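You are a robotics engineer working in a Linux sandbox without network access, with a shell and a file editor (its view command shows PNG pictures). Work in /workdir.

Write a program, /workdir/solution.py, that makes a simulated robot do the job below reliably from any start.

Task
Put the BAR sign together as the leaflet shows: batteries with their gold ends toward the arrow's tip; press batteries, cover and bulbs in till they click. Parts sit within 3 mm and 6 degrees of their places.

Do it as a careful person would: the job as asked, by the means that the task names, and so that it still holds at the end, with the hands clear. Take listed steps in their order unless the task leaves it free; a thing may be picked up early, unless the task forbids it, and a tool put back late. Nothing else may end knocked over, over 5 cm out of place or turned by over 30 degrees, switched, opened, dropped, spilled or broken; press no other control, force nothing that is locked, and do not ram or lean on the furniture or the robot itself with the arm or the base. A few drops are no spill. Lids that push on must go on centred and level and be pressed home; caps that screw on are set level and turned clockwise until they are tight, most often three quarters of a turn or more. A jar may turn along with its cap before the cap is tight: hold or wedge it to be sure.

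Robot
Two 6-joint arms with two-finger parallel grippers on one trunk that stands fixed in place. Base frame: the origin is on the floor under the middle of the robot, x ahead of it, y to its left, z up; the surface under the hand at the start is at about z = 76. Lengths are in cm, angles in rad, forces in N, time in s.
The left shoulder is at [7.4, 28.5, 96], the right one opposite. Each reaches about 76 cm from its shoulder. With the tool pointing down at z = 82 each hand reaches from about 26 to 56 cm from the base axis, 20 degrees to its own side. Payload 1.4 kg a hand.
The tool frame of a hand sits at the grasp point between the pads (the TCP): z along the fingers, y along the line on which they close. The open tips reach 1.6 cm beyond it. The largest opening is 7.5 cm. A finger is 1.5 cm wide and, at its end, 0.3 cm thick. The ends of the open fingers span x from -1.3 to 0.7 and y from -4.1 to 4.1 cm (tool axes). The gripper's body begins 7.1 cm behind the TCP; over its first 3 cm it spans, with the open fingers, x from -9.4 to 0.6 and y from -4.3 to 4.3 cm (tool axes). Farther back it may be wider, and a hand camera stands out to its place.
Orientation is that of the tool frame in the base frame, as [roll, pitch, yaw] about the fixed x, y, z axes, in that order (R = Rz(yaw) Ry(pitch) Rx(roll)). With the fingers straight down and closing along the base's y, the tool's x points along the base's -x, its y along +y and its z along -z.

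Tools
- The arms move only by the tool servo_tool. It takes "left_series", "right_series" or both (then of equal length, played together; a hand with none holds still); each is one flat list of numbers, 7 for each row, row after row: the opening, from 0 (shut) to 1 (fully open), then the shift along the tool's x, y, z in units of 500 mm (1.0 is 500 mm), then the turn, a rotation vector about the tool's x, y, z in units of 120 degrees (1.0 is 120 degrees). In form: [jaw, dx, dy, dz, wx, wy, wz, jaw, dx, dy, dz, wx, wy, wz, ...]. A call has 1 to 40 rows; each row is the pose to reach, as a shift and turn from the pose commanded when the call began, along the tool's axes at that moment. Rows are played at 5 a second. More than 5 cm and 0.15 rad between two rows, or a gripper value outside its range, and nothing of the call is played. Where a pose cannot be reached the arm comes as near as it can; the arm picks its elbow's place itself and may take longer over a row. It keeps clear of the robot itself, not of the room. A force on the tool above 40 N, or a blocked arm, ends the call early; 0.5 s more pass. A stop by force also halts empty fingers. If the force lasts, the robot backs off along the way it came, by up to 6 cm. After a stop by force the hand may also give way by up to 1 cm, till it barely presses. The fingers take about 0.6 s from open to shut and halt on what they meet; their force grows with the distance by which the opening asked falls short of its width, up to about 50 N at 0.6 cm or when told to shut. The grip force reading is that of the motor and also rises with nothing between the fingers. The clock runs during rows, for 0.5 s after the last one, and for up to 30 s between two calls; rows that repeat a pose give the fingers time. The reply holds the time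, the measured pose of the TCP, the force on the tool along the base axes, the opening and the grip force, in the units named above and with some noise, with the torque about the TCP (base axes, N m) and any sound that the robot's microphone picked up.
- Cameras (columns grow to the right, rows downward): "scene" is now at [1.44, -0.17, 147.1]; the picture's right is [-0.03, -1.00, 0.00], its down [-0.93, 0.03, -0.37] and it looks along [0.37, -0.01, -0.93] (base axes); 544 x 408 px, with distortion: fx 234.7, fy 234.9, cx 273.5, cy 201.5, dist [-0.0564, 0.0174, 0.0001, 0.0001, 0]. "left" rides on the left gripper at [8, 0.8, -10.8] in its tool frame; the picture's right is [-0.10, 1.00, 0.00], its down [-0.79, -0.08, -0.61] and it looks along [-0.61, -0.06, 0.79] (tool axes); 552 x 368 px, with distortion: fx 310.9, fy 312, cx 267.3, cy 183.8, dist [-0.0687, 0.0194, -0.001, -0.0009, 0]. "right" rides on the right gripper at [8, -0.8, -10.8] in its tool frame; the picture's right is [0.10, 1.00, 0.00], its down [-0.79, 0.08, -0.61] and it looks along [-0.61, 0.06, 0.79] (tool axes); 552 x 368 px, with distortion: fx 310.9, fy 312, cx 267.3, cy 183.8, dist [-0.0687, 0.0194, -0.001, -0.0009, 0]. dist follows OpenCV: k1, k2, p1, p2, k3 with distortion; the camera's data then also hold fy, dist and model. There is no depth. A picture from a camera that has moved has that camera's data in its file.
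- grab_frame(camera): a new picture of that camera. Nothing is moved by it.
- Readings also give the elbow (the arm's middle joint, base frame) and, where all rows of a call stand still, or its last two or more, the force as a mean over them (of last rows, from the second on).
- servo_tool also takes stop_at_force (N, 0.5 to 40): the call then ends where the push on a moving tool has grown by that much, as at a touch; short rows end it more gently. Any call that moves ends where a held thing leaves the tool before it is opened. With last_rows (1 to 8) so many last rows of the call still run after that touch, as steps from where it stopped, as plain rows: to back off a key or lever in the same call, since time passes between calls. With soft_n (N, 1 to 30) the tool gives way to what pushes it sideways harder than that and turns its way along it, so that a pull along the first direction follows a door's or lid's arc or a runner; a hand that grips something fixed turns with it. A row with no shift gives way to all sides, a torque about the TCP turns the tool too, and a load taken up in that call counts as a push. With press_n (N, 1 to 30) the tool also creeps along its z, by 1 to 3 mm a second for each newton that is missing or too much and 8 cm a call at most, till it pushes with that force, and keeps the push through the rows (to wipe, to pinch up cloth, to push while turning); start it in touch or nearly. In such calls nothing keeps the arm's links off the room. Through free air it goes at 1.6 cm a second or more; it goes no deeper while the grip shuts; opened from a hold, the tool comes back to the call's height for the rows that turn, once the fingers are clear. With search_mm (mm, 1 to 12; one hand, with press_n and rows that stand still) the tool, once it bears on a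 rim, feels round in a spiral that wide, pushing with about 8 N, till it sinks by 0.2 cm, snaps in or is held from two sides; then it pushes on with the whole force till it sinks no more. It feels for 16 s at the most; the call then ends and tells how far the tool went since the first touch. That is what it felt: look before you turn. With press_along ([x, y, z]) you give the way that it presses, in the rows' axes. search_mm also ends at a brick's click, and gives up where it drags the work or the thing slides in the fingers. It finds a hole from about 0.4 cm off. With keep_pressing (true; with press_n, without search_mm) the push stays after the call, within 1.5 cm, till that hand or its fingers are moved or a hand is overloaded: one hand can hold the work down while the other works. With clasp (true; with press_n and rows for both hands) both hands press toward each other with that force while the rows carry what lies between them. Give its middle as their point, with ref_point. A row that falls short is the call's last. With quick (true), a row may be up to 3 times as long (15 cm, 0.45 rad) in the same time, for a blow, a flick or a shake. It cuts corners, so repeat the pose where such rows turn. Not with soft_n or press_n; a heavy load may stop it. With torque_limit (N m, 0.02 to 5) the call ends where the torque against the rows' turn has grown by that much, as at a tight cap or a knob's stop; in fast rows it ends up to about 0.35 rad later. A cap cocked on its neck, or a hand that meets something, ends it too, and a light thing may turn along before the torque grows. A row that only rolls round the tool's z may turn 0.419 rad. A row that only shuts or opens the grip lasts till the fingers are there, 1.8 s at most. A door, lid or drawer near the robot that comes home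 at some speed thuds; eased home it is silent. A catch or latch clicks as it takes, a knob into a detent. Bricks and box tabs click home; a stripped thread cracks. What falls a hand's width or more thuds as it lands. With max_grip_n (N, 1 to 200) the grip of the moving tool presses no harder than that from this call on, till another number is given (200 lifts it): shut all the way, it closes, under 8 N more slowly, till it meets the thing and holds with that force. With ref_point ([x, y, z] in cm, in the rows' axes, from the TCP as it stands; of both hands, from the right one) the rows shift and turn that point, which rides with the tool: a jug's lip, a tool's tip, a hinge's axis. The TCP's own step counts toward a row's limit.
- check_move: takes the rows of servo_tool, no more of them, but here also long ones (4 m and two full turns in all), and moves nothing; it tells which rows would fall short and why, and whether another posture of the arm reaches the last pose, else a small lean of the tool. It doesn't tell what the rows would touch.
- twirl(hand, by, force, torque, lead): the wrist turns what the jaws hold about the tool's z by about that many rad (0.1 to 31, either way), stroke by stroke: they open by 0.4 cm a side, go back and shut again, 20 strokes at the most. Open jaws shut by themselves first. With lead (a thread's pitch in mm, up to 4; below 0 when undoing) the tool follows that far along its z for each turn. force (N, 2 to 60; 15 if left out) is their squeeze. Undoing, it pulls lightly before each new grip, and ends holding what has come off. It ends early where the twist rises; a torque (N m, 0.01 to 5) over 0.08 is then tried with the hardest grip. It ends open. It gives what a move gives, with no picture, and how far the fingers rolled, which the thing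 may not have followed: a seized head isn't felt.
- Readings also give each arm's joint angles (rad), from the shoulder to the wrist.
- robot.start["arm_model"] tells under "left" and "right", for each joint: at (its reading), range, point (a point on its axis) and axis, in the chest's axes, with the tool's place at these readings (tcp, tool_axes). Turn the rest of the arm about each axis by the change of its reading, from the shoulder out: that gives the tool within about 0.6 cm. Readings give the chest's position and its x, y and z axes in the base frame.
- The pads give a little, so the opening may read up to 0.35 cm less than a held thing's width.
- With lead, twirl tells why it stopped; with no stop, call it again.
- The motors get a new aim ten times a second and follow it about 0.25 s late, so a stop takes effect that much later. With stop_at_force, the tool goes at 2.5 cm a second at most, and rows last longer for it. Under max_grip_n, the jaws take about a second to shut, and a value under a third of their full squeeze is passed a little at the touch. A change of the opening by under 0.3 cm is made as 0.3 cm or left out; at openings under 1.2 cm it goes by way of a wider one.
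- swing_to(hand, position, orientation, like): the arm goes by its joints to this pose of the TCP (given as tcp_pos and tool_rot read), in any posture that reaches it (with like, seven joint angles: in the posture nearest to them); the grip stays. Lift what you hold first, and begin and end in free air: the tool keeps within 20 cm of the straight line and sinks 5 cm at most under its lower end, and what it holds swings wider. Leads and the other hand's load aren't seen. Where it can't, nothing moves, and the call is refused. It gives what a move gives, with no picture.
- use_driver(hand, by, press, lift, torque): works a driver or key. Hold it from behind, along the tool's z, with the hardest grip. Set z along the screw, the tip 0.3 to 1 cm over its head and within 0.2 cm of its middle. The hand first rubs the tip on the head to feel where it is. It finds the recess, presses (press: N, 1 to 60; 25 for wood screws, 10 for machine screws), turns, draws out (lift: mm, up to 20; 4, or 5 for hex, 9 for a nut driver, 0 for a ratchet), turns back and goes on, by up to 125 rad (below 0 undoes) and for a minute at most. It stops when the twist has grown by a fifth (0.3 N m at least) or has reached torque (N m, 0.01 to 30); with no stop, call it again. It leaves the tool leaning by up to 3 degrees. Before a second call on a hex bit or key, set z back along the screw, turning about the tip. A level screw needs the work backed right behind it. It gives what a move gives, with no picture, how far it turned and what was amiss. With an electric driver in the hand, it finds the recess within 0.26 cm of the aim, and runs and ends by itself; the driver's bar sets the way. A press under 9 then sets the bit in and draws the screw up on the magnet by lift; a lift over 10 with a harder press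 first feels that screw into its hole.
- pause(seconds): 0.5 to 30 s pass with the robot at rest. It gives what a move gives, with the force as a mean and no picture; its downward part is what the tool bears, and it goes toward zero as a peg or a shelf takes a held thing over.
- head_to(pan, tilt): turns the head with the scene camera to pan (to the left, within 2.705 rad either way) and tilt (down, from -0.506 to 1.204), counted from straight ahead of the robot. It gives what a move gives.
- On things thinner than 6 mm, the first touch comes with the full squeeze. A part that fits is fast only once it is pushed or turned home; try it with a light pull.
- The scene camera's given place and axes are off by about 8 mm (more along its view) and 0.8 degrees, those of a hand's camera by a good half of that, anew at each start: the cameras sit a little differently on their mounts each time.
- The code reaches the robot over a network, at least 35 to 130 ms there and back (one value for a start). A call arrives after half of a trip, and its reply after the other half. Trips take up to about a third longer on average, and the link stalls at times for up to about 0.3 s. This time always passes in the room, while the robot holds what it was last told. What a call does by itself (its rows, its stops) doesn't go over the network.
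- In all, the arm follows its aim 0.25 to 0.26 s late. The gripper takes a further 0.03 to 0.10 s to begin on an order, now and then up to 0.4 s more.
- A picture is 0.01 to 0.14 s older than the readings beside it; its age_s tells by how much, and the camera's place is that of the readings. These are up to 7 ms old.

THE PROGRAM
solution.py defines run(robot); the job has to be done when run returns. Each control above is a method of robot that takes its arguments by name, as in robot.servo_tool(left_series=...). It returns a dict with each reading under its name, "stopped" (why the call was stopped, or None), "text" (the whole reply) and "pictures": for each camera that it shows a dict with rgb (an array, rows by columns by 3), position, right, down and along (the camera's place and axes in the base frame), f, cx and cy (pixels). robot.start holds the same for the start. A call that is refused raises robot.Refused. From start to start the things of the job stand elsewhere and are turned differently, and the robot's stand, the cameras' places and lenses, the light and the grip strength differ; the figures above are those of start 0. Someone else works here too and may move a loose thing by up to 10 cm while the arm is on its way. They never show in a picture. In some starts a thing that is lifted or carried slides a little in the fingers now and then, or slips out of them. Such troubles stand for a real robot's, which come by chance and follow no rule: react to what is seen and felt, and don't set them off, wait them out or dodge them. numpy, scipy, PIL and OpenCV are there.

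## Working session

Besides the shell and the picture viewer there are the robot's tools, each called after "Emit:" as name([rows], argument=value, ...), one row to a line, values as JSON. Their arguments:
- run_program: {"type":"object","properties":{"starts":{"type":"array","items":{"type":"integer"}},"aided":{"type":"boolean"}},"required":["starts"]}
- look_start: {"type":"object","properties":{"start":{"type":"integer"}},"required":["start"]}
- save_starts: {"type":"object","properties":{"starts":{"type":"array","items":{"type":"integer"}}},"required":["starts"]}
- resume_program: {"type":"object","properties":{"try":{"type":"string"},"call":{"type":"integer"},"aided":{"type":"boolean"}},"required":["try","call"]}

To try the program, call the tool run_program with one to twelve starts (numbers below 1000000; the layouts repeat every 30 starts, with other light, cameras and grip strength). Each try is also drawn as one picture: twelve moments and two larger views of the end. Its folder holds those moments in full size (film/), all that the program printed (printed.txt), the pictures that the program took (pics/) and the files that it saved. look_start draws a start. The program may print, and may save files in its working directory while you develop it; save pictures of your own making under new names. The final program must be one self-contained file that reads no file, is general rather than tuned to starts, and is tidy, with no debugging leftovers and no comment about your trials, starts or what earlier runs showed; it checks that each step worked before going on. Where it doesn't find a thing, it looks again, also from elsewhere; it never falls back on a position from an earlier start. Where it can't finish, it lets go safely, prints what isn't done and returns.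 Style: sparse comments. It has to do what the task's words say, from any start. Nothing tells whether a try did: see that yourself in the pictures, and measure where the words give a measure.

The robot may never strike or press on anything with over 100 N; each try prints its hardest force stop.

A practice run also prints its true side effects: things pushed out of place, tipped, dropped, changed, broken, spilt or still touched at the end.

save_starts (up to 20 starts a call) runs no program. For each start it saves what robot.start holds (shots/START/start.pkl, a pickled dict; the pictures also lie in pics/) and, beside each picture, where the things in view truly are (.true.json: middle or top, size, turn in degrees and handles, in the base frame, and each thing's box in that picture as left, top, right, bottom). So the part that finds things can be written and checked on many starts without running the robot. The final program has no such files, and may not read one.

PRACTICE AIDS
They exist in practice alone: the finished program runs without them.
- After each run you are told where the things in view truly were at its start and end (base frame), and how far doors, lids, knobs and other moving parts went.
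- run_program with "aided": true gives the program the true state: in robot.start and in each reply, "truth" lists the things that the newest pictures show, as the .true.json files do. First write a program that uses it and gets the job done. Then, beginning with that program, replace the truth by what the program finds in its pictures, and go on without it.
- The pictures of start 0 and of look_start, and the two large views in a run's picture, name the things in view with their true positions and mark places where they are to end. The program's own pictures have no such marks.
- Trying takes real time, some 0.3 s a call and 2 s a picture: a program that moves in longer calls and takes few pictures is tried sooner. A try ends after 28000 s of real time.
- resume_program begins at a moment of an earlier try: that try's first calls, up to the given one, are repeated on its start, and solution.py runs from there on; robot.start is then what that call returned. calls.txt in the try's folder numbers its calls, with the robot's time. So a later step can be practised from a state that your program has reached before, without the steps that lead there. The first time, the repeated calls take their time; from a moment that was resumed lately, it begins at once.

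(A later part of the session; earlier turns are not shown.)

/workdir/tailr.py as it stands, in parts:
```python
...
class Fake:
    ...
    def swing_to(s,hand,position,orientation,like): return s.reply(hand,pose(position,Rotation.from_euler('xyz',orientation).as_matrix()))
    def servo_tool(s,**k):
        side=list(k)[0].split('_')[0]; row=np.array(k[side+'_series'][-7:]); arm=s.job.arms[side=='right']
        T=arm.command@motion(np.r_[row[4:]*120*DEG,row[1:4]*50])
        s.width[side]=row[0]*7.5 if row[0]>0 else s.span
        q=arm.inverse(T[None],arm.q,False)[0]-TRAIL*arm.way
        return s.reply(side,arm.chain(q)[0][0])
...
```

View /workdir/v/a.png

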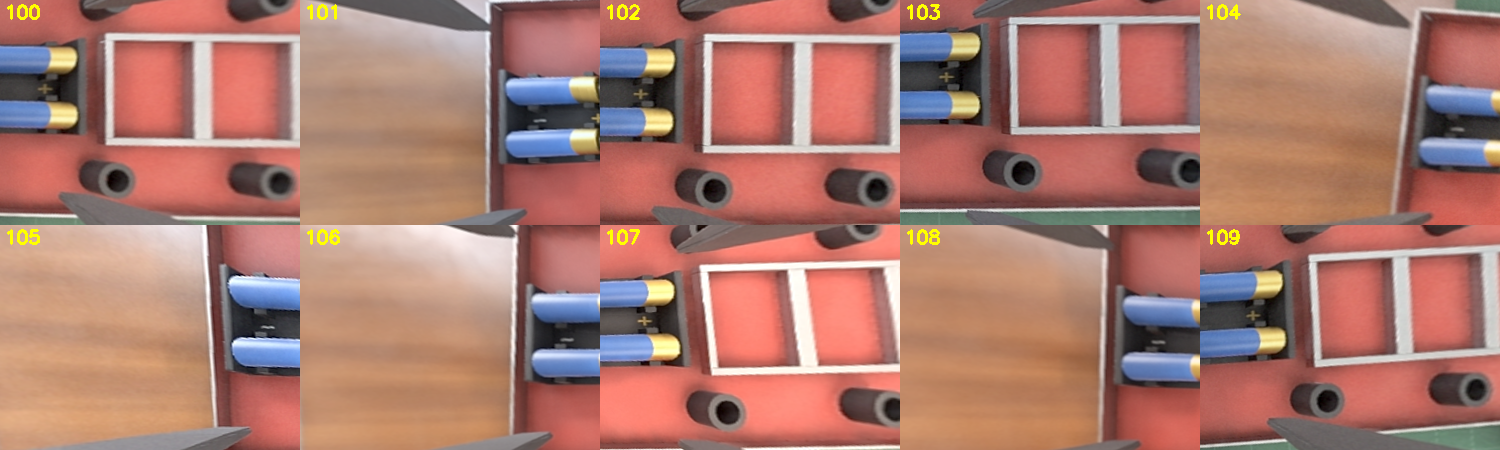

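```bash
cd /workdir && sed -n 895,1260p solution.py
```

```text
    def __init__(self, robot, side):
        self.robot, self.side = robot, side
        start, model = robot.start, robot.start['arm_model'][side]
        chest = pose(start['chest position'], rot(rotvec(np.array(start['chest axes']).T)))
        self.zero, self.limits = np.array(model['at'])[JOINTS], np.array(model['range'])[JOINTS]
        self.points = apply(chest, np.array(model['point'])[JOINTS])
        self.axes = unit(np.array(model['axis'])[JOINTS] @ chest[:3, :3].T)
        self.tool_at_zero = chest @ pose(model['tcp'], rot(rotvec(np.array(model['tool_axes']).T)))
        self.base = self.points[0]
        upper, fore = unit(np.diff(self.points[1:4], axis=0))
        self.limits[2, 0] = self.zero[2] - bend(upper, fore)
        self.outward = np.sign(self.base[1])
        self.forget()
        self.way = np.zeros(6)
        self.heard, self.load = '', np.zeros((0, 3))
        self.note(start)
        self.command, self.aim, self.astray = self.read, self.q, False
        self.opening, self.measured = self.width, False
        self.mount = inv(self.read) @ Picture(start['pictures'][side]).place

    def forget(self):
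        self.errors, self.sightings = np.zeros(len(ERROR_SPREAD)), []

    def note(self, reply):
        turn = Rotation.from_euler('xyz', reply[self.side + '_tool_rot']).as_matrix()
        self.read = pose(reply[self.side + '_tcp_pos'], turn)
        self.q = self.inverse(self.read[None], np.array(reply[self.side + '_joint angles'])[JOINTS], False)[0][0]
        self.width = reply[self.side + '_width']
        self.force = np.array(reply[self.side + '_contact_force'])

    @property
    def clicked(self):
        return 'snap' in self.heard

    def chain(self, q):
        """Tool poses, joint points and joint axes for rows of joint angles."""
        T, points, axes = np.tile(np.eye(4), (len(q), 1, 1)), [], []
        for point, axis, angle in zip(self.points, self.axes, (q - self.zero).T):
            points.append(T[:, :3, :3] @ point + T[:, :3, 3])
            axes.append(T[:, :3, :3] @ axis)
            link = np.tile(np.eye(4), (len(q), 1, 1))
            link[:, :3, :3] = Rotation.from_rotvec(np.outer(angle, axis)).as_matrix()
            link[:, :3, 3] = point - link[:, :3, :3] @ point
            T = T @ link
        return T @ self.tool_at_zero, np.stack(points, 1), np.stack(axes, 1)

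    def true_chain(self, q, errors):
        T, points, axes = self.chain(q)
        true = q + errors[:6]
        levers = np.cross(axes[:, 1:4], T[:, None, :3, 3] - points[:, 1:4])[..., 2]
        true[:, 1:4] += errors[6:9] * levers / 40
        T, points, axes = self.chain(true)
        return pose(errors[9:12]) @ T, points + errors[9:12], axes

    def inverse(self, goals, q=None, true=True):
        """Joint angles for tool poses, and how far each set stays inside the joints' ranges."""
        if q is None:
            q = np.tile([0, 0.7, 1.3, 0.8, np.pi / 2, 0], (len(goals), 1))
            for joint, now, wanted in ((0, lambda T: T[:, :3, 3] - self.base, goals[:, :3, 3] - self.base),
                                       (5, lambda T: T[:, :3, 1], goals[:, :3, 1])):
                T, _, axes = self.chain(q)
                turn = np.arctan2(wanted[:, 1], wanted[:, 0]) - np.arctan2(now(T)[:, 1], now(T)[:, 0])
                q[:, joint] += turn * np.sign(axes[:, joint, 2])
        q = np.broadcast_to(q, (len(goals), 6)).copy()
        busy, miss = np.arange(len(goals)), np.ones(len(goals))
        for _ in range(25):
            T, points, axes = self.true_chain(q[busy], self.errors) if true else self.chain(q[busy])
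            turn = rotvec(goals[busy, :3, :3] @ T[:, :3, :3].transpose(0, 2, 1))
            e = np.c_[(goals[busy, :3, 3] - T[:, :3, 3]) / 30, turn]
            Jt = np.concatenate([np.cross(axes, T[:, None, :3, 3] - points) / 30, axes], 2)
            step = np.linalg.solve(Jt @ Jt.transpose(0, 2, 1) + 1e-5 * np.eye(6), Jt @ e[..., None])[..., 0]
            q[busy] += step / np.maximum(1, np.abs(step).max(1) / 0.4)[:, None]
            miss[busy] = np.abs(e).max(1)
            busy = busy[miss[busy] > 5e-5]
            if not len(busy):
                break
        q[:, [0, 5]] = (q[:, [0, 5]] + np.pi) % (2 * np.pi) - np.pi
        margin = np.minimum(q - self.limits[:, 0], self.limits[:, 1] - q)
        margin[:, 2] *= np.abs(margin[:, 2])  # a nearly straight elbow leaves little reach to spare
        return q, np.where(miss < 1e-3, margin.min(1), -1)

    def first_reached(self, goals, margin=0.25):
        reached = self.inverse(np.array(goals))[1] > margin
        return goals[reached.argmax()] if reached.any() else None

    def predicted(self, q, way, errors):
        play = PLAY + np.eye(6)[0] * errors[12]
        return self.true_chain(np.atleast_2d(q - play * way), errors)[0]

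    @property
    def tool(self):
        """Where the tool truly is, as far as is known."""
        return self.predicted(self.q, self.way, self.errors)[0]

    def learn(self, tool, info):
        """Refits the arm's errors with one more sighting of the tool's true pose."""
        floor = np.diag(np.square([0.0015] * 3 + [0.05] * 3))
        weight = np.linalg.cholesky(np.linalg.inv(np.linalg.inv(info + 1e-3 * np.eye(6)) + floor)).T
        self.sightings.append((self.q, self.way, tool, weight))
        q, way, seen, weights = (np.array(column) for column in zip(*self.sightings))

        def miss(errors):
            D = inv(seen) @ self.predicted(q, way, errors)
            return (weights @ np.c_[rotvec(D[:, :3, :3]), D[:, :3, 3]][..., None])[..., 0]

        prior = np.diag(1 / ERROR_SPREAD ** 2)
        for _ in range(3):
            r = miss(self.errors)
            J = np.array([(miss(self.errors + e) - r).ravel() for e in np.eye(len(prior)) * 1e-5]).T / 1e-5
            weighted = J.T * np.repeat(1 / (1 + (r ** 2).sum(1) / 40), 6)
            self.errors = self.errors - np.linalg.solve(weighted @ J + prior, weighted @ r.ravel() + prior @ self.errors)

    def play(self, poses, opening=None):
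        """Sends commanded poses to the robot and tells whether all of them were played."""
        self.opening = float(np.clip(self.opening if opening is None else opening, 0, FULL))
        for i in range(0, len(poses), 40):
            moves = [between(self.command, T) for T in poses[i:i + 40]]
            rows = [np.r_[self.opening / FULL, d[3:] / 50, d[:3] / (120 * DEG)] for d in moves]
            try:
                reply = self.robot.servo_tool(**{self.side + '_series': np.ravel(rows).tolist()})
            except self.robot.Refused as refusal:
                self.astray = True
                raise Trouble(f'a move was refused ({refusal})')
            self.note(reply)
            self.heard += reply.get('heard') or ''
            self.command = poses[i:i + 40][-1]
            if reply['stopped'] or 'out of reach' in reply['text']:
                self.command, self.aim, self.astray = self.read, self.q, True
                return False
        return True

    def rows(self, aims, pace=1.0):
        rows = []
        for a, b in zip(aims, aims[1:]):
            T = self.chain(np.linspace(a, b, 9))[0]
            d = np.array([between(A, B) for A, B in zip(T, T[1:])])
            n = int(max(norm(d[:, 3:]).max() / 3.2, norm(d[:, :3]).max() / 0.11) * 8 / pace) + 1
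            rows += list(self.chain(np.linspace(a, b, n + 1)[1:])[0])
        return rows

    def push(self, force, origin=None):
        """The joints are springs: aims them so far beyond origin, or where they stand, that the tool pushes with this force."""
        self.regain()
        T, points, axes = self.true_chain(self.q[None], self.errors)
        aim = (self.q if origin is None else origin) + np.cross(axes[0], T[0, :3, 3] - points[0]) @ force / STIFFNESS
        rows = self.rows([self.aim, aim], 0.4)
        if self.play(rows + rows[-1:] * 2):
            self.aim = aim

    def follow(self, path, opening=None):
        """Moves through joint angles, leading each joint by as much as friction makes it trail."""
        play = PLAY + np.eye(6)[0] * self.errors[12]
        last, way, aims = self.q - play * self.way, self.way, [self.aim]
        for q in path:
            way = np.where(np.abs(q - last) > 4e-4, np.sign(q - last), way)
            aims.append(q + (play + TRAIL) * way)
            last = q
        rows = self.rows(aims)
        self.way = way
        if not self.play(rows + rows[-1:], opening):
            raise Trouble(f'the {self.side} arm was stopped')
        self.aim = aims[-1]

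    def straight(self, *goals, step=2.5, opening=None):
        """Moves the tool along straight lines, and waits where the way turns back so as not to cut the corner."""
        self.regain()
        tools, before = [], np.zeros(3)
        for start, goal in zip((self.tool,) + goals, goals):
            d, shift = between(start, goal), goal[:3, 3] - start[:3, 3]
            n = int(max(norm(d[3:]) / step, norm(d[:3]) / 0.09)) + 1
            tools += [start] * 3 * int(shift @ before < 0) + [start @ motion(d * (i + 1) / n) for i in range(n)]
            before = shift
        path, margin = self.inverse(np.array(tools), self.q)
        if margin.min() < 0:
            raise Trouble('a pose is out of reach')
        self.follow(path, opening)

    def rise(self, height):
        """Goes straight up, or at full stretch as nearly so as it can."""
        inward = unit((self.base - self.tool[:3, 3]) * (1, 1, 0))
        goals = [shifted(self.tool, height * Z + back * inward) for back in (0, 0.15, 0.3, 0.6, 1, 2)]
        self.straight(goals[(self.inverse(np.array(goals))[1] > 0.01).argmax()])

    def gaps(self, tools, boxes, width):
        """How clear of the boxes the hand and the points of its load stay at each pose."""
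        balls = np.vstack([hand_points(width), np.c_[self.load, np.zeros(len(self.load))]])
        P = balls[:, :3] @ tools[:, :3, :3].transpose(0, 2, 1) + tools[:, None, :3, 3]
        return (clearance(P, boxes) - balls[:, 3]).min(1)

    def travel(self, goal, boxes, opening=FULL):
        """Goes to a pose in free air, arching over whatever is in the way."""
        self.regain()
        end, margin = self.inverse(goal[None])
        if margin[0] < 0:
            raise Trouble('a pose is out of reach')
        tools = self.true_chain(np.linspace(self.q, end[0], 9), self.errors)[0]
        length = norm(np.diff(tools[:, :3, 3], axis=0)).sum() + 15 * norm(between(tools[0], goal)[:3])
        share = np.linspace(0, 1, int(length / 3) + 3)
        plain = self.q + np.outer(share, end[0] - self.q)
        tools = self.true_chain(plain, self.errors)[0]
        inward = unit((self.base - tools[:, :3, 3]) * (1, 1, 0))
        ramp = np.minimum(share, 1 - share) * length
        opening = self.opening if len(self.load) else opening
        best = None
        for up, back in ((0, 0), (2, 0), (3, 3), (5, 1), (6, 6), (9, 3), (10, 10), (14, 8), (16, 16)):
            arch = tools.copy()
            arch[:, :3, 3] += (up * Z + back * inward) * np.tanh(1.2 * ramp / (up + 1))[:, None]
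            path, margin = self.inverse(arch, plain)
            gaps = self.gaps(arch, boxes, max(self.width, opening))
            needed = np.minimum(1.8, np.minimum(gaps[0] + 0.2 * share * length, gaps[-1] + 0.2 * (1 - share) * length))
            short = (needed - gaps).max()
            if margin[1:].min() >= 0 and (best is None or short < best[0]):
                best = short, path
                if short < 0.05:
                    break
        if best is None or best[0] > 1.2:
            raise Trouble('no clear way')
        self.follow(best[1][1:], opening)

    def grip(self, opening):
        self.regain()
        self.play([self.command] * 4, opening)

    def regain(self):
        """After a stop the commanded pose is unknown; an absolute move in free air settles it again."""
        if self.astray:
            angles = Rotation.from_matrix(self.read[:3, :3]).as_euler('xyz')
            goal, q = self.read, self.q
            try:
                self.note(self.robot.swing_to(hand=self.side, position=goal[:3, 3].tolist(), orientation=angles.tolist(),
                                              like=np.insert(q, 2, 0).tolist()))
            except self.robot.Refused:
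                return
            self.command, self.aim, self.astray = goal, q, False

    def picture(self, mask=True):
        reply = self.robot.grab_frame(camera=self.side)
        self.heard += reply.get('heard') or ''
        pic = Picture(reply['pictures'][self.side])
        pic.place = self.tool @ self.mount
        for piece in hand_outlines(self.width) if mask else []:
            pic.cover(apply(inv(self.mount), piece))
        return pic

    def measure_mount(self):
        """Finds how the camera sits on the hand from the outlines of its open fingers."""
        pic = self.picture(mask=False)
        fit = Fit(pic, self.tool, lambda eye: finger_edges(self.width), [0.004] * 3 + [0.4] * 3,
                  [24, 18, 12, 8, 5, 3, 2], pivot=pic.place)
        if fit.share > 0.7:
            self.mount, self.measured = inv(fit.pose) @ pic.place, True
            self.forget()


# ---------------------------------------------------------------- what is where

# Views for learning an arm's errors: the thing, a place in its frame, and the hand's azimuth, least tilt and roll.
VIEWS = {
    'left': [('sign', (0, -6, 14), -10, 20, 0), ('sign', (-9, -4, 9), 0, 25, 0), ('sign', (9, -5, 10), -20, 25, 0),
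             ('sign', (-13, -4, 8), 0, 20, 80), ('sign', (-4, -13, 10), 0, 10, -30), ('sign', (14, -13, 10), 10, 15, 0)],
    'right': [('sign', (15, -7, 14), 35, 22, 0), ('sign', (10, -11, 11), 50, 20, 0), ('sign', (17, -5, 8), 35, 28, 0),
              ('sign', (18, -14, 10), 40, 10, 30), ('board', (20, -10, 17), 0, 10, 0), ('board', (27, -4, 15), -5, 12, 0)],
}
TABLE_TOP, TRUNK = block((15, -120, TABLE - 10), (130, 120, TABLE)), block((-15, -11, 60), (16.5, 11, 125))
TILTS = [rot(rot(Z * way * np.pi / 4) @ X * angle * DEG) for way in range(8) for angle in (8, 16, 24, 32)]


class Room:
    """Both arms, and what is known of the things on the table."""

    def __init__(self, robot):
        self.robot = robot
        self.arms = [Arm(robot, 'left'), Arm(robot, 'right')]
        self.parts = [Battery(), Battery(), Cover(), Tile('B', 'cream'), Tile('A', 'yellow'), Tile('R', 'teal')]
        self.parts += [Bulb(colour) for colour, places in SOCKETS.items() for _ in places]
        self.board, self.sign, self.eye = Board(), Sign(self.parts), None

    @property
    def loose(self):
        return [part for part in self.parts if not part.fitted]

    def solids(self, *skipped):
        things = [thing for thing in [self.board, self.sign] + self.parts if thing.pose is not None and thing not in skipped]
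        solids = [box for thing in things for box in carried(thing.pose, thing.solid)]
        if self.sign in things and not self.sign.sure:
            solids += carried(self.board.pose, [self.board.sign_room])
        return solids

    def boxes(self, *skipped):
        """All that a hand has to keep clear of."""
        backdrop = [] if self.board.pose is None else carried(self.board.pose, self.board.backdrop)
        return [TABLE_TOP, TRUNK] + backdrop + self.solids(*skipped)

    def screens(self, *skipped):
        """All that can hide an edge from a camera."""
        things = [thing for thing in [self.board, self.sign] + self.loose if thing.pose is not None and thing not in skipped]
        return [box for thing in things for box in carried(thing.pose, thing.screen)]

    def ground(self, *skipped):
        """A function that gives the height of the topmost surface under points."""
        def cell(P):
            return np.clip(np.round((P[..., :2] + (0, 100)) * 5), 0, 999).astype(np.int32)

        heights = np.full((1000, 1000), TABLE, np.float32)
        for C in sorted((apply(B, corners(half)) for B, half in self.solids(*skipped)), key=lambda C: C[:, 2].max()):
            cv2.fillConvexPoly(heights, cv2.convexHull(cell(C)), C[:, 2].max())
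        return lambda P: heights[tuple(np.moveaxis(cell(P), -1, 0)[::-1])]

    def park(self, arm):
        home = pose((20, 48 * arm.outward, TABLE + 23), DOWN)
        if norm(arm.tool[:3, 3] - home[:3, 3]) > 4:
            arm.travel(home, self.boxes())

    def use(self, arm):
        for other in self.arms:
            if other is not arm:
                self.park(other)

    def scene(self):
        """A picture from the head, with the arms out of the way."""
        self.use(None)
        pic = Picture(self.robot.grab_frame(camera='scene')['pictures']['scene'])
        if self.eye is not None:
            pic.place = self.eye
        return pic

    def find_board(self):
        """The board, level and at its known height, fixes the head camera's place."""
        top = TABLE + BOARD_HEIGHT
        places = grid(np.arange(40, 80, 1.5), np.arange(-35, 35, 1.5), np.arange(-110, -69, 4) * DEG)
        poses = np.array([level((x, y, top), yaw) for x, y, yaw in places])
        for pan, tilt in ((0, 0.95), (0, 1.1), (0.3, 0.9), (-0.3, 0.9)):
            self.robot.head_to(pan=pan, tilt=tilt)
            pic = self.scene()
            fit = best_fit((Fit(pic, guess, self.board.edges, [0.014] * 3 + [1.2] * 3, [5, 4, 3, 2], pivot=pic.place)
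                            for _, guess in search(pic, self.board, poses, (0, 0, 0.03, 1, 1, 0), 2)), 0.45, 60)
            if fit:
                self.board.pose = flat(fit.pose, top)
                self.eye = pic.place = self.board.pose @ inv(fit.pose) @ pic.place
                return pic
        raise Trouble('the board is not in sight')

    def find_sign(self, pic):
        sign = self.sign
        places = grid(np.arange(-36, 20, 1.5), np.arange(-15, 13, 1.5), np.arange(-40, 41, 5) * DEG)
        poses = np.array([self.board.pose @ level((x, y, 0), yaw) for x, y, yaw in places])
        fit = best_fit((Fit(pic, guess, sign.edges, (0.002, 0.002, 0.05, 1, 1, 0.05), [3, 2, 2, 1.5], own=sign.screen)
                        for _, guess in search(pic, sign, poses, (0, 0, 0.05, 1, 1, 0), 2)), 0.45, 90)
        if not fit:
            raise Trouble('the sign is not in sight')
        self.move_sign(fit.pose)

    def move_sign(self, seen):
        self.sign.pose, self.sign.sure = flat(seen, TABLE + BOARD_HEIGHT), True
        for part in self.parts:
            if part.fitted:
                part.pose = self.sign.pose @ part.seat

    def fit_target(self, target, arm, pic, rough=False):
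        """Fits the sign or the board in a hand's picture. With rough, the arm may be far from where it is thought to be."""
        starts = [None]
        if rough:
            turns = np.arange(-14, 15, 1.75) * DEG
            steps = grid(turns, turns, (-0.07, 0, 0.07), [0], [0], (-2, 0, 2))
            poses = pic.place @ np.array([motion(d) for d in steps]) @ inv(pic.place) @ target.pose
            starts = [T for _, T in search(pic, target, poses, [0.03] * 3 + [0.6] * 3, 5, 1.2)]
```

```bash
cd /workdir && cat > solution.py <<'EOF'
import numpy as np


def run(robot):
    def rows(side, shifts, **kw):
        r = robot.servo_tool(**{side + '_series': [v for s in shifts for v in [1, *(np.array(s) / 50), 0, 0, 0]]}, **kw)
        return r

    def loop(tag):
        for sign in (1, -1):
            way = [np.array([2, 2, -2]) * sign * k for k in (1, 2, 2, 2, 1, 0, 0, 0)]
            r = rows('left', way)
            print(tag, sign, r['left_tcp_pos'], r['left_tool_rot'])

    loop('first')
    loop('second')
    r = robot.swing_to(hand='right', position=robot.start['right_tcp_pos'], orientation=robot.start['right_tool_rot'])
    print('swing', r['stopped'], r['left_tcp_pos'])
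    loop('after swing')
    r = robot.swing_to(hand='right', position=[25, -45, 82], orientation=robot.start['right_tool_rot'])
    for _ in range(3):
        r = rows('right', [[0, 0, 0.5 * k] for k in range(1, 13)])
        print('down', r['stopped'], r['right_tcp_pos'], r['right_contact_force'], r['left_tcp_pos'])
        if r['stopped']:
            break
    print(r['text'])
    loop('after stop')
    loop('again')
    r = rows('right', [[0, 0, -2 * k] for k in range(1, 5)])
    r = robot.swing_to(hand='left', position=robot.start['left_tcp_pos'], orientation=robot.start['left_tool_rot'])
    loop('after own swing')
EOF
```

```text
(no output)
```

Emit:
run_program(starts=[14])

```text
start 14: the program ran to its end; ended at 27 s after 18 calls; force stops 1, the hardest at 46 N; side effects: none; picture: runs/063_start14/film.png
truly, at the start (base frame, cm): cream letter tile middle [60.8, -34.2, 78.2], turned 110.0 degrees; yellow letter tile middle [60.5, -24.7, 78.2], turned 66.0 degrees; teal letter tile middle [55.8, -50.1, 77.9], turned -101.0 degrees; yellow globe bulb middle [48.9, -26.5, 79.9], turned -90.0 degrees; yellow globe bulb middle [54.7, -26.5, 79.9], turned -90.0 degrees; white globe bulb middle [48.9, -38.5, 79.9], turned -90.0 degrees; white globe bulb middle [54.7, -38.5, 79.9], turned -90.0 degrees; yellow globe bulb middle [54.7, -32.5, 79.9], turned -90.0 degrees; yellow globe bulb middle [54.7, -44.5, 79.9], turned -90.0 degrees; white globe bulb middle [48.9, -44.5, 79.9], turned -90.0 degrees; yellow globe bulb middle [48.9, -32.5, 79.9], turned -90.0 degrees; battery middle [42.7, 8.6, 76.7], turned -146.0 degrees; battery middle [43.0, 15.4, 76.7], turned 47.0 degrees; battery cover middle [71.3, -42.0, 78.2], turned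 -90.0 degrees; blunt pencil middle [47.5, -70.1, 76.4], turned -91.0 degrees; blunt pencil middle [49.7, -70.1, 76.4], turned -90.0 degrees
truly, at the end (base frame, cm): cream letter tile middle [60.8, -34.2, 78.2], turned 110.0 degrees; yellow letter tile middle [60.5, -24.7, 78.2], turned 66.0 degrees; teal letter tile middle [55.8, -50.1, 77.9], turned -101.0 degrees; yellow globe bulb middle [48.9, -26.5, 79.9], turned -90.0 degrees; yellow globe bulb middle [54.7, -26.5, 79.9], turned -90.0 degrees; white globe bulb middle [48.9, -38.5, 79.9], turned -90.0 degrees; white globe bulb middle [54.7, -38.5, 79.9], turned -90.0 degrees; yellow globe bulb middle [54.7, -32.5, 79.9], turned -90.0 degrees; yellow globe bulb middle [54.7, -44.5, 79.9], turned -90.0 degrees; white globe bulb middle [48.9, -44.5, 79.9], turned -90.0 degrees; yellow globe bulb middle [48.9, -32.5, 79.9], turned -90.0 degrees; battery middle [42.7, 8.6, 76.7], turned -146.0 degrees; battery middle [43.0, 15.4, 76.7], turned 47.0 degrees; battery cover middle [71.3, -42.0, 78.2], turned -90.0 degrees; top right desk drawer middle [35.4, -62.0, 59.5], slid to 0.0 (shut 0.0, open 29.7); blunt pencil middle [47.5, -70.1, 76.4], turned -91.0 degrees
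truly, parts that move: top right desk drawer slides from 0 (shut) to 297 (open) mm: 0 at the start, 0 to 0 on the way, 0 at the end
first 1 [24.24, 5.01, 102.17] [3.136, -0.007, 3.131]
first -1 [24.14, 4.99, 102.05] [3.135, -0.009, 3.134]
second 1 [23.78, 5.36, 102.32] [3.135, -0.009, 3.133]
second -1 [23.88, 5.24, 102.31] [3.14, -0.004, 3.131]
swing None [23.88, 5.24, 102.31]
after swing 1 [23.17, 5.99, 102.77] [-3.138, 0.0, 3.129]
after swing -1 [23.2, 6.07, 102.75] [-3.14, 0.0, 3.131]
down None [25.14, -45.08, 77.58] [-1.9, 0.6, 16.0] [23.18, 6.07, 102.74]
down stopped in row 7 (right hand): the force on the tool passed its limit at 46 N (the readings are from after the stop); the commanded pose is now the measured one [24.76, -44.86, 77.68] [0.4, -0.6, 1.9] [23.24, 6.04, 102.74]
t: 15.8
left_tcp_pos: [23.24, 6.04, 102.74]
left_tool_rot: [-3.138, 0.0, 3.131]
left_contact_force: [0.2, -0.3, -0.4]
left_ft_torque: [0.01, -0.02, -0.01]
left_width: 7.5
left_gripper_force: 0.1
left_joint angles: [0.836, 0.211, 0.0, 1.401, 1.525, 1.569, 0.826]
left_elbow: [11.0, 24.4, 121.8]
right_tcp_pos: [24.76, -44.86, 77.68]
right_tool_rot: [3.126, -0.038, 3.14]
right_contact_force: [0.4, -0.6, 1.9]
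right_ft_torque: [0.05, 0.02, -0.01]
right_width: 7.5
right_gripper_force: 0.1
right_joint angles: [-0.565, 0.384, 0.0, 2.278, 0.52, 1.58, -0.564]
right_elbow: [16.01, -36.4, 120.48]
right joints allow a turn about the tool's z of: [2.443, -1.396]
chest position: [-0.0, -0.01, 95.99]
chest axes: [[1.0, 0.0, 0.0], [0.0, 1.0, 0.0], [0.0, 0.0, 1.0]]
head pan, tilt: [-0.293, 0.988]
stops so far: 1, the hardest at 46 N
stopped in row 7 (right hand): the force on the tool passed its limit at 46 N (the readings are from after the stop); the commanded pose is now the measured one
after stop 1 [22.64, 6.65, 103.08] [-3.136, 0.002, 3.131]
after stop -1 [22.84, 6.69, 103.09] [-3.131, 0.007, 3.129]
again 1 [22.36, 7.07, 103.31] [-3.131, 0.005, 3.129]
again -1 [22.51, 7.02, 103.33] [-3.129, 0.007, 3.13]
after own swing 1 [24.28, 4.95, 102.08] [3.137, -0.007, 3.133]
after own swing -1 [24.31, 4.82, 102.03] [3.137, -0.007, 3.136]
```

```bash
cd /workdir && cat > solution.py <<'EOF'
import numpy as np


def run(robot):
    def rows(side, shifts, **kw):
        r = robot.servo_tool(**{side + '_series': [v for s in shifts for v in [1, *(np.array(s) / 50), 0, 0, 0]]}, **kw)
        return r

    def loop(tag):
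        for sign in (1, -1):
            way = [np.array([1, 1, -1]) * sign * k for k in (1, 2, 3, 3, 3, 2, 1, 0, 0, 0)]
            r = rows('left', way)
            extra = [l for l in r['text'].split('\n') if not l.startswith(('left', 'right', 'chest', 'head', 't:', 'stops so'))]
            print(tag, sign, r['left_tcp_pos'], r['left_tool_rot'], extra)

    home = dict(hand='left', position=[25, 48, 99], orientation=[np.pi, 0, np.pi])
    robot.swing_to(**home)
    loop('first')
    loop('second')
    loop('third')
    r = robot.swing_to(hand='right', position=[25, -45, 82], orientation=robot.start['right_tool_rot'])
    loop('after other swing')
    for n in range(2):
        for _ in range(3):
            r = rows('right', [[0, 0, 0.5 * k] for k in range(1, 13)])
            print('down', r['stopped'], r['right_tcp_pos'], r['right_contact_force'], r['left_tcp_pos'])
            if r['stopped']:
                break
        loop('after stop')
        loop('again')
    r = rows('right', [[0, 0, -2 * k] for k in range(1, 5)])
    robot.swing_to(**home)
    loop('after own swing')
EOF
cat runs/063_start14/calls.txt | cut -c1-260 | head -8
```

```text
1 1.0 s servo_tool
2 3.1 s servo_tool
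3 3.9 s servo_tool
4 6.1 s servo_tool
5 6.9 s swing_to
6 7.6 s servo_tool
7 9.8 s servo_tool
8 10.9 s swing_to
```

Emit:
run_program(starts=[14])

```text
start 14: the program ran to its end; ended at 59 s after 25 calls; force stops 2, the hardest at 46 N; side effects: none; picture: runs/064_start14/film.png
truly, at the start (base frame, cm): cream letter tile middle [60.8, -34.2, 78.2], turned 110.0 degrees; yellow letter tile middle [60.5, -24.7, 78.2], turned 66.0 degrees; teal letter tile middle [55.8, -50.1, 77.9], turned -101.0 degrees; yellow globe bulb middle [48.9, -26.5, 79.9], turned -90.0 degrees; yellow globe bulb middle [54.7, -26.5, 79.9], turned -90.0 degrees; white globe bulb middle [48.9, -38.5, 79.9], turned -90.0 degrees; white globe bulb middle [54.7, -38.5, 79.9], turned -90.0 degrees; yellow globe bulb middle [54.7, -32.5, 79.9], turned -90.0 degrees; yellow globe bulb middle [54.7, -44.5, 79.9], turned -90.0 degrees; white globe bulb middle [48.9, -44.5, 79.9], turned -90.0 degrees; yellow globe bulb middle [48.9, -32.5, 79.9], turned -90.0 degrees; battery middle [42.7, 8.6, 76.7], turned -146.0 degrees; battery middle [43.0, 15.4, 76.7], turned 47.0 degrees; battery cover middle [71.3, -42.0, 78.2], turned -90.0 degrees; blunt pencil middle [47.5, -70.1, 76.4], turned -91.0 degrees; blunt pencil middle [49.7, -70.1, 76.4], turned -90.0 degrees
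truly, at the end (base frame, cm): cream letter tile middle [60.8, -34.2, 78.2], turned 110.0 degrees; yellow letter tile middle [60.5, -24.7, 78.2], turned 66.0 degrees; teal letter tile middle [55.8, -50.1, 77.9], turned -101.0 degrees; yellow globe bulb middle [48.9, -26.5, 79.9], turned -90.0 degrees; yellow globe bulb middle [54.7, -26.5, 79.9], turned -90.0 degrees; white globe bulb middle [48.9, -38.5, 79.9], turned -90.0 degrees; white globe bulb middle [54.7, -38.5, 79.9], turned -90.0 degrees; yellow globe bulb middle [54.7, -32.5, 79.9], turned -90.0 degrees; yellow globe bulb middle [54.7, -44.5, 79.9], turned -90.0 degrees; white globe bulb middle [48.9, -44.5, 79.9], turned -90.0 degrees; yellow globe bulb middle [48.9, -32.5, 79.9], turned -90.0 degrees; battery middle [42.7, 8.6, 76.7], turned -146.0 degrees; battery middle [43.0, 15.4, 76.7], turned 47.0 degrees; battery cover middle [71.3, -42.0, 78.2], turned -90.0 degrees; teal t-shirt middle [34.1, 63.9, 79.1], its own corners (two of the hem, then the upper outer ends) [[30.9, 62.8, 76.9], [33.5, 62.1, 76.1], [39.9, 55.3, 76.1], [31.4, 73.9, 76.2]], the middle of its top edge [38.5, 65.6, 76.2], 21% lying open; top right desk drawer middle [35.4, -62.0, 59.5], slid to 0.0 (shut 0.0, open 29.7)
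truly, parts that move: top right desk drawer slides from 0 (shut) to 297 (open) mm: 0 at the start, 0 to 0 on the way, 0 at the end
first 1 [24.91, 48.23, 99.0] [-3.141, -0.007, -3.14] []
first -1 [24.95, 47.95, 98.77] [-3.14, -0.01, -3.138] []
second 1 [24.81, 48.13, 98.97] [-3.141, -0.009, 3.141] []
second -1 [25.02, 47.98, 98.76] [3.142, -0.008, -3.138] []
third 1 [24.91, 48.16, 98.96] [-3.142, -0.009, -3.141] []
third -1 [24.92, 47.95, 98.77] [3.141, -0.009, -3.138] []
after other swing 1 [24.88, 48.14, 98.99] [-3.142, -0.007, -3.141] []
after other swing -1 [24.94, 47.93, 98.77] [-3.14, -0.009, -3.139] []
down None [25.12, -45.14, 77.6] [-2.5, 1.9, 16.7] [24.94, 47.94, 98.78]
down stopped in row 7 (right hand): the force on the tool passed its limit at 46 N (the readings are from after the stop); the commanded pose is now the measured one [24.71, -44.81, 77.64] [1.3, -1.0, 2.6] [24.96, 47.93, 98.78]
after stop 1 [24.96, 48.08, 98.89] [-3.142, -0.009, -3.14] []
after stop -1 [25.0, 47.95, 98.53] [-3.138, -0.012, -3.135] []
again 1 [24.91, 48.06, 98.89] [-3.14, -0.01, -3.14] []
again -1 [24.98, 47.91, 98.51] [-3.136, -0.014, -3.135] []
down stopped in row 9 (right hand): the force on the tool passed its limit at 44 N (the readings are from after the stop); the commanded pose is now the measured one [24.69, -44.87, 77.65] [0.6, 0.4, 3.3] [25.01, 47.89, 98.51]
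after stop 1 [24.94, 48.03, 98.62] [-3.136, -0.016, -3.137] []
after stop -1 [24.97, 47.85, 98.34] [-3.133, -0.019, -3.133] []
again 1 [24.95, 47.99, 98.63] [-3.137, -0.015, -3.137] []
again -1 [25.02, 47.8, 98.34] [-3.133, -0.019, -3.133] []
after own swing 1 [24.94, 48.15, 99.01] [3.136, -0.002, 3.14] []
after own swing -1 [24.99, 47.97, 98.83] [3.14, -0.005, -3.14] []
```

```bash
cd /workdir && cat > solution.py <<'EOF'
import numpy as np


def run(robot):
    def rows(side, shifts, **kw):
        r = robot.servo_tool(**{side + '_series': [v for s in shifts for v in [1, *(np.array(s) / 50), 0, 0, 0]]}, **kw)
        extra = [l for l in r['text'].split('\n') if not l.startswith(('left', 'right', 'chest', 'head', 't:', 'stops so'))]
        print(side, r['t'], r['left_tcp_pos'], r['right_tcp_pos'], r['stopped'], extra)
        return r

    def right():
        for sign in (1, -1):
            rows('right', [np.array([1, 1, -1]) * sign * k for k in (1, 2, 3, 3, 3, 2, 1, 0, 0, 0)])

    right()
    right()
    for _ in range(2):
        for sign in (1, -1):
            rows('left', [np.array([2, 2, -2]) * sign * k for k in (1, 2, 2, 2, 1, 0, 0, 0)])
        right()
    robot.swing_to(hand='left', position=[55, 40, 99], orientation=[np.pi, 0, np.pi])
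    for _ in range(2):
        rows('left', [[-3 * k, 0, 0] for k in range(1, 9)])
        right()
EOF
```

```text
(no output)
```

Emit:
run_program(starts=[14])

```text
start 14: the program crashed; ended at 27 s after 13 calls; force stops 0; side effects: none; picture: runs/065_start14/film.png
truly, at the start (base frame, cm): cream letter tile middle [60.8, -34.2, 78.2], turned 110.0 degrees; yellow letter tile middle [60.5, -24.7, 78.2], turned 66.0 degrees; teal letter tile middle [55.8, -50.1, 77.9], turned -101.0 degrees; yellow globe bulb middle [48.9, -26.5, 79.9], turned -90.0 degrees; yellow globe bulb middle [54.7, -26.5, 79.9], turned -90.0 degrees; white globe bulb middle [48.9, -38.5, 79.9], turned -90.0 degrees; white globe bulb middle [54.7, -38.5, 79.9], turned -90.0 degrees; yellow globe bulb middle [54.7, -32.5, 79.9], turned -90.0 degrees; yellow globe bulb middle [54.7, -44.5, 79.9], turned -90.0 degrees; white globe bulb middle [48.9, -44.5, 79.9], turned -90.0 degrees; yellow globe bulb middle [48.9, -32.5, 79.9], turned -90.0 degrees; battery middle [42.7, 8.6, 76.7], turned -146.0 degrees; battery middle [43.0, 15.4, 76.7], turned 47.0 degrees; battery cover middle [71.3, -42.0, 78.2], turned -90.0 degrees; blunt pencil middle [47.5, -70.1, 76.4], turned -91.0 degrees; blunt pencil middle [49.7, -70.1, 76.4], turned -90.0 degrees
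truly, at the end (base frame, cm): cream letter tile middle [60.8, -34.2, 78.2], turned 110.0 degrees; yellow letter tile middle [60.5, -24.7, 78.2], turned 66.0 degrees; teal letter tile middle [55.8, -50.1, 77.9], turned -101.0 degrees; yellow globe bulb middle [48.9, -26.5, 79.9], turned -90.0 degrees; yellow globe bulb middle [54.7, -26.5, 79.9], turned -90.0 degrees; white globe bulb middle [48.9, -38.5, 79.9], turned -90.0 degrees; white globe bulb middle [54.7, -38.5, 79.9], turned -90.0 degrees; yellow globe bulb middle [54.7, -32.5, 79.9], turned -90.0 degrees; yellow globe bulb middle [54.7, -44.5, 79.9], turned -90.0 degrees; white globe bulb middle [48.9, -44.5, 79.9], turned -90.0 degrees; yellow globe bulb middle [48.9, -32.5, 79.9], turned -90.0 degrees; battery middle [42.7, 8.6, 76.7], turned -146.0 degrees; battery middle [43.0, 15.4, 76.7], turned 47.0 degrees; battery cover middle [71.3, -42.0, 78.2], turned -90.0 degrees; blunt pencil middle [47.5, -70.1, 76.4], turned -91.0 degrees; blunt pencil middle [49.7, -70.1, 76.4], turned -90.0 degrees
right 2.6 [26.98, 2.05, 99.21] [19.21, -52.48, 99.23] None []
right 5.2 [26.98, 2.05, 99.21] [19.61, -52.75, 99.18] None []
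right 7.7 [26.98, 2.05, 99.21] [19.17, -52.49, 99.18] None []
right 10.3 [26.98, 2.05, 99.21] [19.62, -52.7, 99.14] None []
left 11.3 [23.84, 5.41, 102.24] [19.62, -52.69, 99.14] None []
left 13.4 [23.91, 5.38, 102.35] [19.61, -52.69, 99.14] None []
right 16.0 [23.9, 5.38, 102.34] [19.21, -52.47, 99.23] None []
right 18.6 [23.89, 5.38, 102.34] [19.63, -52.74, 99.16] None []
left 19.4 [23.44, 5.78, 102.49] [19.63, -52.73, 99.16] None []
left 21.6 [23.57, 5.71, 102.49] [19.62, -52.73, 99.16] None []
right 24.1 [23.56, 5.72, 102.49] [19.22, -52.45, 99.28] None []
right 26.7 [23.55, 5.72, 102.49] [19.6, -52.63, 99.14] None []
Traceback (most recent call last):
  File "solution.py", line 21, in run
    robot.swing_to(hand='left', position=[55, 40, 99], orientation=[np.pi, 0, np.pi])
    ~~~~~~~~~~~~~~^^^^^^^^^^^^^^^^^^^^^^^^^^^^^^^^^^^^^^^^^^^^^^^^^^^^^^^^^^^^^^^^^^^
Refused: it found no way there; nothing moved
```

```bash
cd /workdir && cat > solution.py <<'EOF'
import numpy as np


def run(robot):
    def rows(side, shifts, **kw):
        r = robot.servo_tool(**{side + '_series': [v for s in shifts for v in [1, *(np.array(s) / 50), 0, 0, 0]]}, **kw)
        extra = [l for l in r['text'].split('\n') if l.split(':')[0] not in r and 'joints allow' not in l]
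        print(side, r['t'], r['left_tcp_pos'], r['right_tcp_pos'], r['stopped'], extra)
        return r

    def right():
        for sign in (1, -1):
            rows('right', [np.array([1, 1, -1]) * sign * k for k in (1, 2, 3, 3, 3, 2, 1, 0, 0, 0)])

    right()
    for _ in range(3):
        rows('left', [np.array([2, 2, -2]) * k for k in (1, 2, 2, 2, 1, 0, 0, 0)])
        right()
    for _ in range(3):
        rows('left', [[-3 * k, 0, 0] for k in range(1, 9)])
        right()
EOF
```

```text
(no output)
```

Emit:
run_program(starts=[14])

```text
start 14: the program ran to its end; ended at 41 s after 20 calls; force stops 0; side effects: none; picture: runs/066_start14/film.png
truly, at the start (base frame, cm): cream letter tile middle [60.8, -34.2, 78.2], turned 110.0 degrees; yellow letter tile middle [60.5, -24.7, 78.2], turned 66.0 degrees; teal letter tile middle [55.8, -50.1, 77.9], turned -101.0 degrees; yellow globe bulb middle [48.9, -26.5, 79.9], turned -90.0 degrees; yellow globe bulb middle [54.7, -26.5, 79.9], turned -90.0 degrees; white globe bulb middle [48.9, -38.5, 79.9], turned -90.0 degrees; white globe bulb middle [54.7, -38.5, 79.9], turned -90.0 degrees; yellow globe bulb middle [54.7, -32.5, 79.9], turned -90.0 degrees; yellow globe bulb middle [54.7, -44.5, 79.9], turned -90.0 degrees; white globe bulb middle [48.9, -44.5, 79.9], turned -90.0 degrees; yellow globe bulb middle [48.9, -32.5, 79.9], turned -90.0 degrees; battery middle [42.7, 8.6, 76.7], turned -146.0 degrees; battery middle [43.0, 15.4, 76.7], turned 47.0 degrees; battery cover middle [71.3, -42.0, 78.2], turned -90.0 degrees; blunt pencil middle [47.5, -70.1, 76.4], turned -91.0 degrees; blunt pencil middle [49.7, -70.1, 76.4], turned -90.0 degrees
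truly, at the end (base frame, cm): cream letter tile middle [60.8, -34.2, 78.2], turned 110.0 degrees; yellow letter tile middle [60.5, -24.7, 78.2], turned 66.0 degrees; teal letter tile middle [55.8, -50.1, 77.9], turned -101.0 degrees; yellow globe bulb middle [48.9, -26.5, 79.9], turned -90.0 degrees; yellow globe bulb middle [54.7, -26.5, 79.9], turned -90.0 degrees; white globe bulb middle [48.9, -38.5, 79.9], turned -90.0 degrees; white globe bulb middle [54.7, -38.5, 79.9], turned -90.0 degrees; yellow globe bulb middle [54.7, -32.5, 79.9], turned -90.0 degrees; yellow globe bulb middle [54.7, -44.5, 79.9], turned -90.0 degrees; white globe bulb middle [48.9, -44.5, 79.9], turned -90.0 degrees; yellow globe bulb middle [48.9, -32.5, 79.9], turned -90.0 degrees; battery middle [42.7, 8.6, 76.7], turned -146.0 degrees; battery middle [43.0, 15.4, 76.7], turned 47.0 degrees; battery cover middle [71.3, -42.0, 78.2], turned -90.0 degrees; blunt pencil middle [47.5, -70.1, 76.4], turned -91.0 degrees; blunt pencil middle [49.7, -70.1, 76.4], turned -90.0 degrees
right 2.6 [26.98, 2.05, 99.21] [19.17, -52.5, 99.24] None []
right 5.1 [26.98, 2.05, 99.21] [19.62, -52.7, 99.18] None []
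left 6.1 [23.82, 5.29, 102.27] [19.62, -52.69, 99.18] None []
right 8.7 [23.79, 5.31, 102.24] [19.22, -52.47, 99.21] None []
right 11.3 [23.79, 5.31, 102.24] [19.66, -52.8, 99.11] None []
left 12.0 [23.53, 5.66, 102.53] [19.66, -52.79, 99.11] None []
right 14.6 [23.48, 5.62, 102.54] [19.18, -52.47, 99.24] None []
right 17.2 [23.48, 5.62, 102.53] [19.56, -52.7, 99.16] None []
left 17.9 [23.14, 6.0, 102.75] [19.56, -52.7, 99.16] None []
right 20.5 [23.13, 6.0, 102.75] [19.18, -52.56, 99.22] None []
right 23.1 [23.13, 6.0, 102.75] [19.59, -52.71, 99.2] None []
left 24.1 [24.85, 6.13, 102.68] [19.59, -52.71, 99.2] None []
right 26.6 [24.85, 6.12, 102.67] [19.23, -52.47, 99.28] None []
right 29.2 [24.85, 6.12, 102.67] [19.61, -52.62, 99.18] None []
left 30.0 [26.69, 6.21, 102.36] [19.61, -52.62, 99.18] None []
right 32.6 [26.71, 6.21, 102.37] [19.19, -52.41, 99.23] None []
right 35.1 [26.71, 6.2, 102.38] [19.54, -52.65, 99.21] None []
left 35.9 [27.6, 6.29, 102.3] [19.54, -52.65, 99.21] None []
right 38.5 [27.61, 6.29, 102.31] [19.29, -52.54, 99.28] None []
right 41.0 [27.61, 6.29, 102.31] [19.61, -52.7, 99.15] None []
```

```bash
cd /workdir && cat > solution.py <<'EOF'
import numpy as np


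def run(robot):
    shifts = [np.array([2, 2, -2]) * k for k in (1, 2, 2, 2, 1, 0, 0, 0)]
    series = [v for s in shifts for v in [1, *(np.array(s) / 50), 0, 0, 0]]
    print(robot.check_move(left_series=series)['text'])
    r = robot.servo_tool(left_series=series)
    print(r['text'])
    print([k for k in r])
    r = robot.servo_tool(left_series=[v for k in range(1, 9) for v in [1, -3 * k / 50, 0, 0, 0, 0, 0]])
    print(r['text'])
EOF
```

```text
(no output)
```

Emit:
run_program(starts=[14])

```text
start 14: the program ran to its end; ended at 2 s after 3 calls; force stops 0; side effects: none; picture: runs/067_start14/film.png
truly, at the start (base frame, cm): cream letter tile middle [60.8, -34.2, 78.2], turned 110.0 degrees; yellow letter tile middle [60.5, -24.7, 78.2], turned 66.0 degrees; teal letter tile middle [55.8, -50.1, 77.9], turned -101.0 degrees; yellow globe bulb middle [48.9, -26.5, 79.9], turned -90.0 degrees; yellow globe bulb middle [54.7, -26.5, 79.9], turned -90.0 degrees; white globe bulb middle [48.9, -38.5, 79.9], turned -90.0 degrees; white globe bulb middle [54.7, -38.5, 79.9], turned -90.0 degrees; yellow globe bulb middle [54.7, -32.5, 79.9], turned -90.0 degrees; yellow globe bulb middle [54.7, -44.5, 79.9], turned -90.0 degrees; white globe bulb middle [48.9, -44.5, 79.9], turned -90.0 degrees; yellow globe bulb middle [48.9, -32.5, 79.9], turned -90.0 degrees; battery middle [42.7, 8.6, 76.7], turned -146.0 degrees; battery middle [43.0, 15.4, 76.7], turned 47.0 degrees; battery cover middle [71.3, -42.0, 78.2], turned -90.0 degrees; blunt pencil middle [47.5, -70.1, 76.4], turned -91.0 degrees; blunt pencil middle [49.7, -70.1, 76.4], turned -90.0 degrees
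truly, at the end (base frame, cm): cream letter tile middle [60.8, -34.2, 78.2], turned 110.0 degrees; yellow letter tile middle [60.5, -24.7, 78.2], turned 66.0 degrees; teal letter tile middle [55.8, -50.1, 77.9], turned -101.0 degrees; yellow globe bulb middle [48.9, -26.5, 79.9], turned -90.0 degrees; yellow globe bulb middle [54.7, -26.5, 79.9], turned -90.0 degrees; white globe bulb middle [48.9, -38.5, 79.9], turned -90.0 degrees; white globe bulb middle [54.7, -38.5, 79.9], turned -90.0 degrees; yellow globe bulb middle [54.7, -32.5, 79.9], turned -90.0 degrees; yellow globe bulb middle [54.7, -44.5, 79.9], turned -90.0 degrees; white globe bulb middle [48.9, -44.5, 79.9], turned -90.0 degrees; yellow globe bulb middle [48.9, -32.5, 79.9], turned -90.0 degrees; battery middle [42.7, 8.6, 76.7], turned -146.0 degrees; battery middle [43.0, 15.4, 76.7], turned 47.0 degrees; battery cover middle [71.3, -42.0, 78.2], turned -90.0 degrees; blunt pencil middle [47.5, -70.1, 76.4], turned -91.0 degrees; blunt pencil middle [49.7, -70.1, 76.4], turned -90.0 degrees
w 2, 3, 4 (row 2: joint 4 at its end (1 is at the shoulder); short by 1.8 cm and 0.0 rad; another posture of the arm reaches the last pose)
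t: 1.0
left_tcp_pos: [24.26, 4.97, 102.13]
left_tool_rot: [3.135, -0.009, 3.133]
left_contact_force: [2.8, -2.8, 1.6]
left_ft_torque: [-0.01, -0.03, -0.05]
left_width: 7.5
left_gripper_force: 0.1
left_joint angles: [0.836, 0.281, 0.0, 1.342, 1.532, 1.569, 0.827]
left_elbow: [12.21, 23.12, 121.4]
left hand out of reach, approached as far as the arm can: row 2 (row 2: joint 4 at its end (1 is at the shoulder); short by 1.8 cm and 0.0 rad)
right_tcp_pos: [19.41, -52.6, 99.22]
right_tool_rot: [-3.129, -0.003, 3.138]
right_contact_force: [-0.8, -0.7, 0.3]
right_ft_torque: [-0.03, 0.0, -0.03]
right_width: 7.5
right_gripper_force: 0.0
right_joint angles: [-0.897, 0.052, 0.0, 1.724, 1.356, 1.581, -0.895]
right_elbow: [8.1, -32.6, 122.4]
left joints allow a turn about the tool's z of: [0.349, -1.222]
chest position: [-0.0, -0.01, 95.99]
chest axes: [[1.0, 0.0, 0.0], [0.0, 1.0, 0.0], [0.0, 0.0, 1.0]]
head pan, tilt: [-0.293, 0.988]
['stopped', 'text', 't', 'left_tcp_pos', 'left_tool_rot', 'left_contact_force', 'left_ft_torque', 'left_width', 'left_gripper_force', 'left_joint angles', 'left_elbow', 'left hand out of reach, approached as far as the arm can', 'right_tcp_pos', 'right_tool_rot', 'right_contact_force', 'right_ft_torque', 'right_width', 'right_gripper_force', 'right_joint angles', 'right_elbow', "left joints allow a turn about the tool's z of", 'chest position', 'chest axes', 'head pan, tilt', 'pictures']
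t: 1.8
left_tcp_pos: [25.74, 5.16, 102.05]
left_tool_rot: [3.135, -0.009, 3.136]
left_contact_force: [-2.3, 1.7, -2.1]
left_ft_torque: [-0.03, 0.01, 0.03]
left_width: 7.5
left_gripper_force: 0.0
left_joint angles: [0.799, 0.316, 0.0, 1.297, 1.539, 1.569, 0.792]
left_elbow: [13.1, 22.7, 121.1]
left hand out of reach, approached as far as the arm can: row 1 (row 1: joint 4 at its end (1 is at the shoulder); short by 1.1 cm and 0.0 rad)
right_tcp_pos: [19.4, -52.6, 99.22]
right_tool_rot: [-3.129, -0.003, 3.138]
right_contact_force: [0.8, 0.9, -0.3]
right_ft_torque: [0.01, -0.03, 0.01]
right_width: 7.5
right_gripper_force: 0.0
right_joint angles: [-0.897, 0.052, 0.0, 1.724, 1.356, 1.581, -0.895]
right_elbow: [8.1, -32.6, 122.4]
left joints allow a turn about the tool's z of: [0.175, -1.222]
chest position: [-0.0, -0.01, 95.99]
chest axes: [[1.0, 0.0, 0.0], [0.0, 1.0, 0.0], [0.0, 0.0, 1.0]]
head pan, tilt: [-0.293, 0.988]
```

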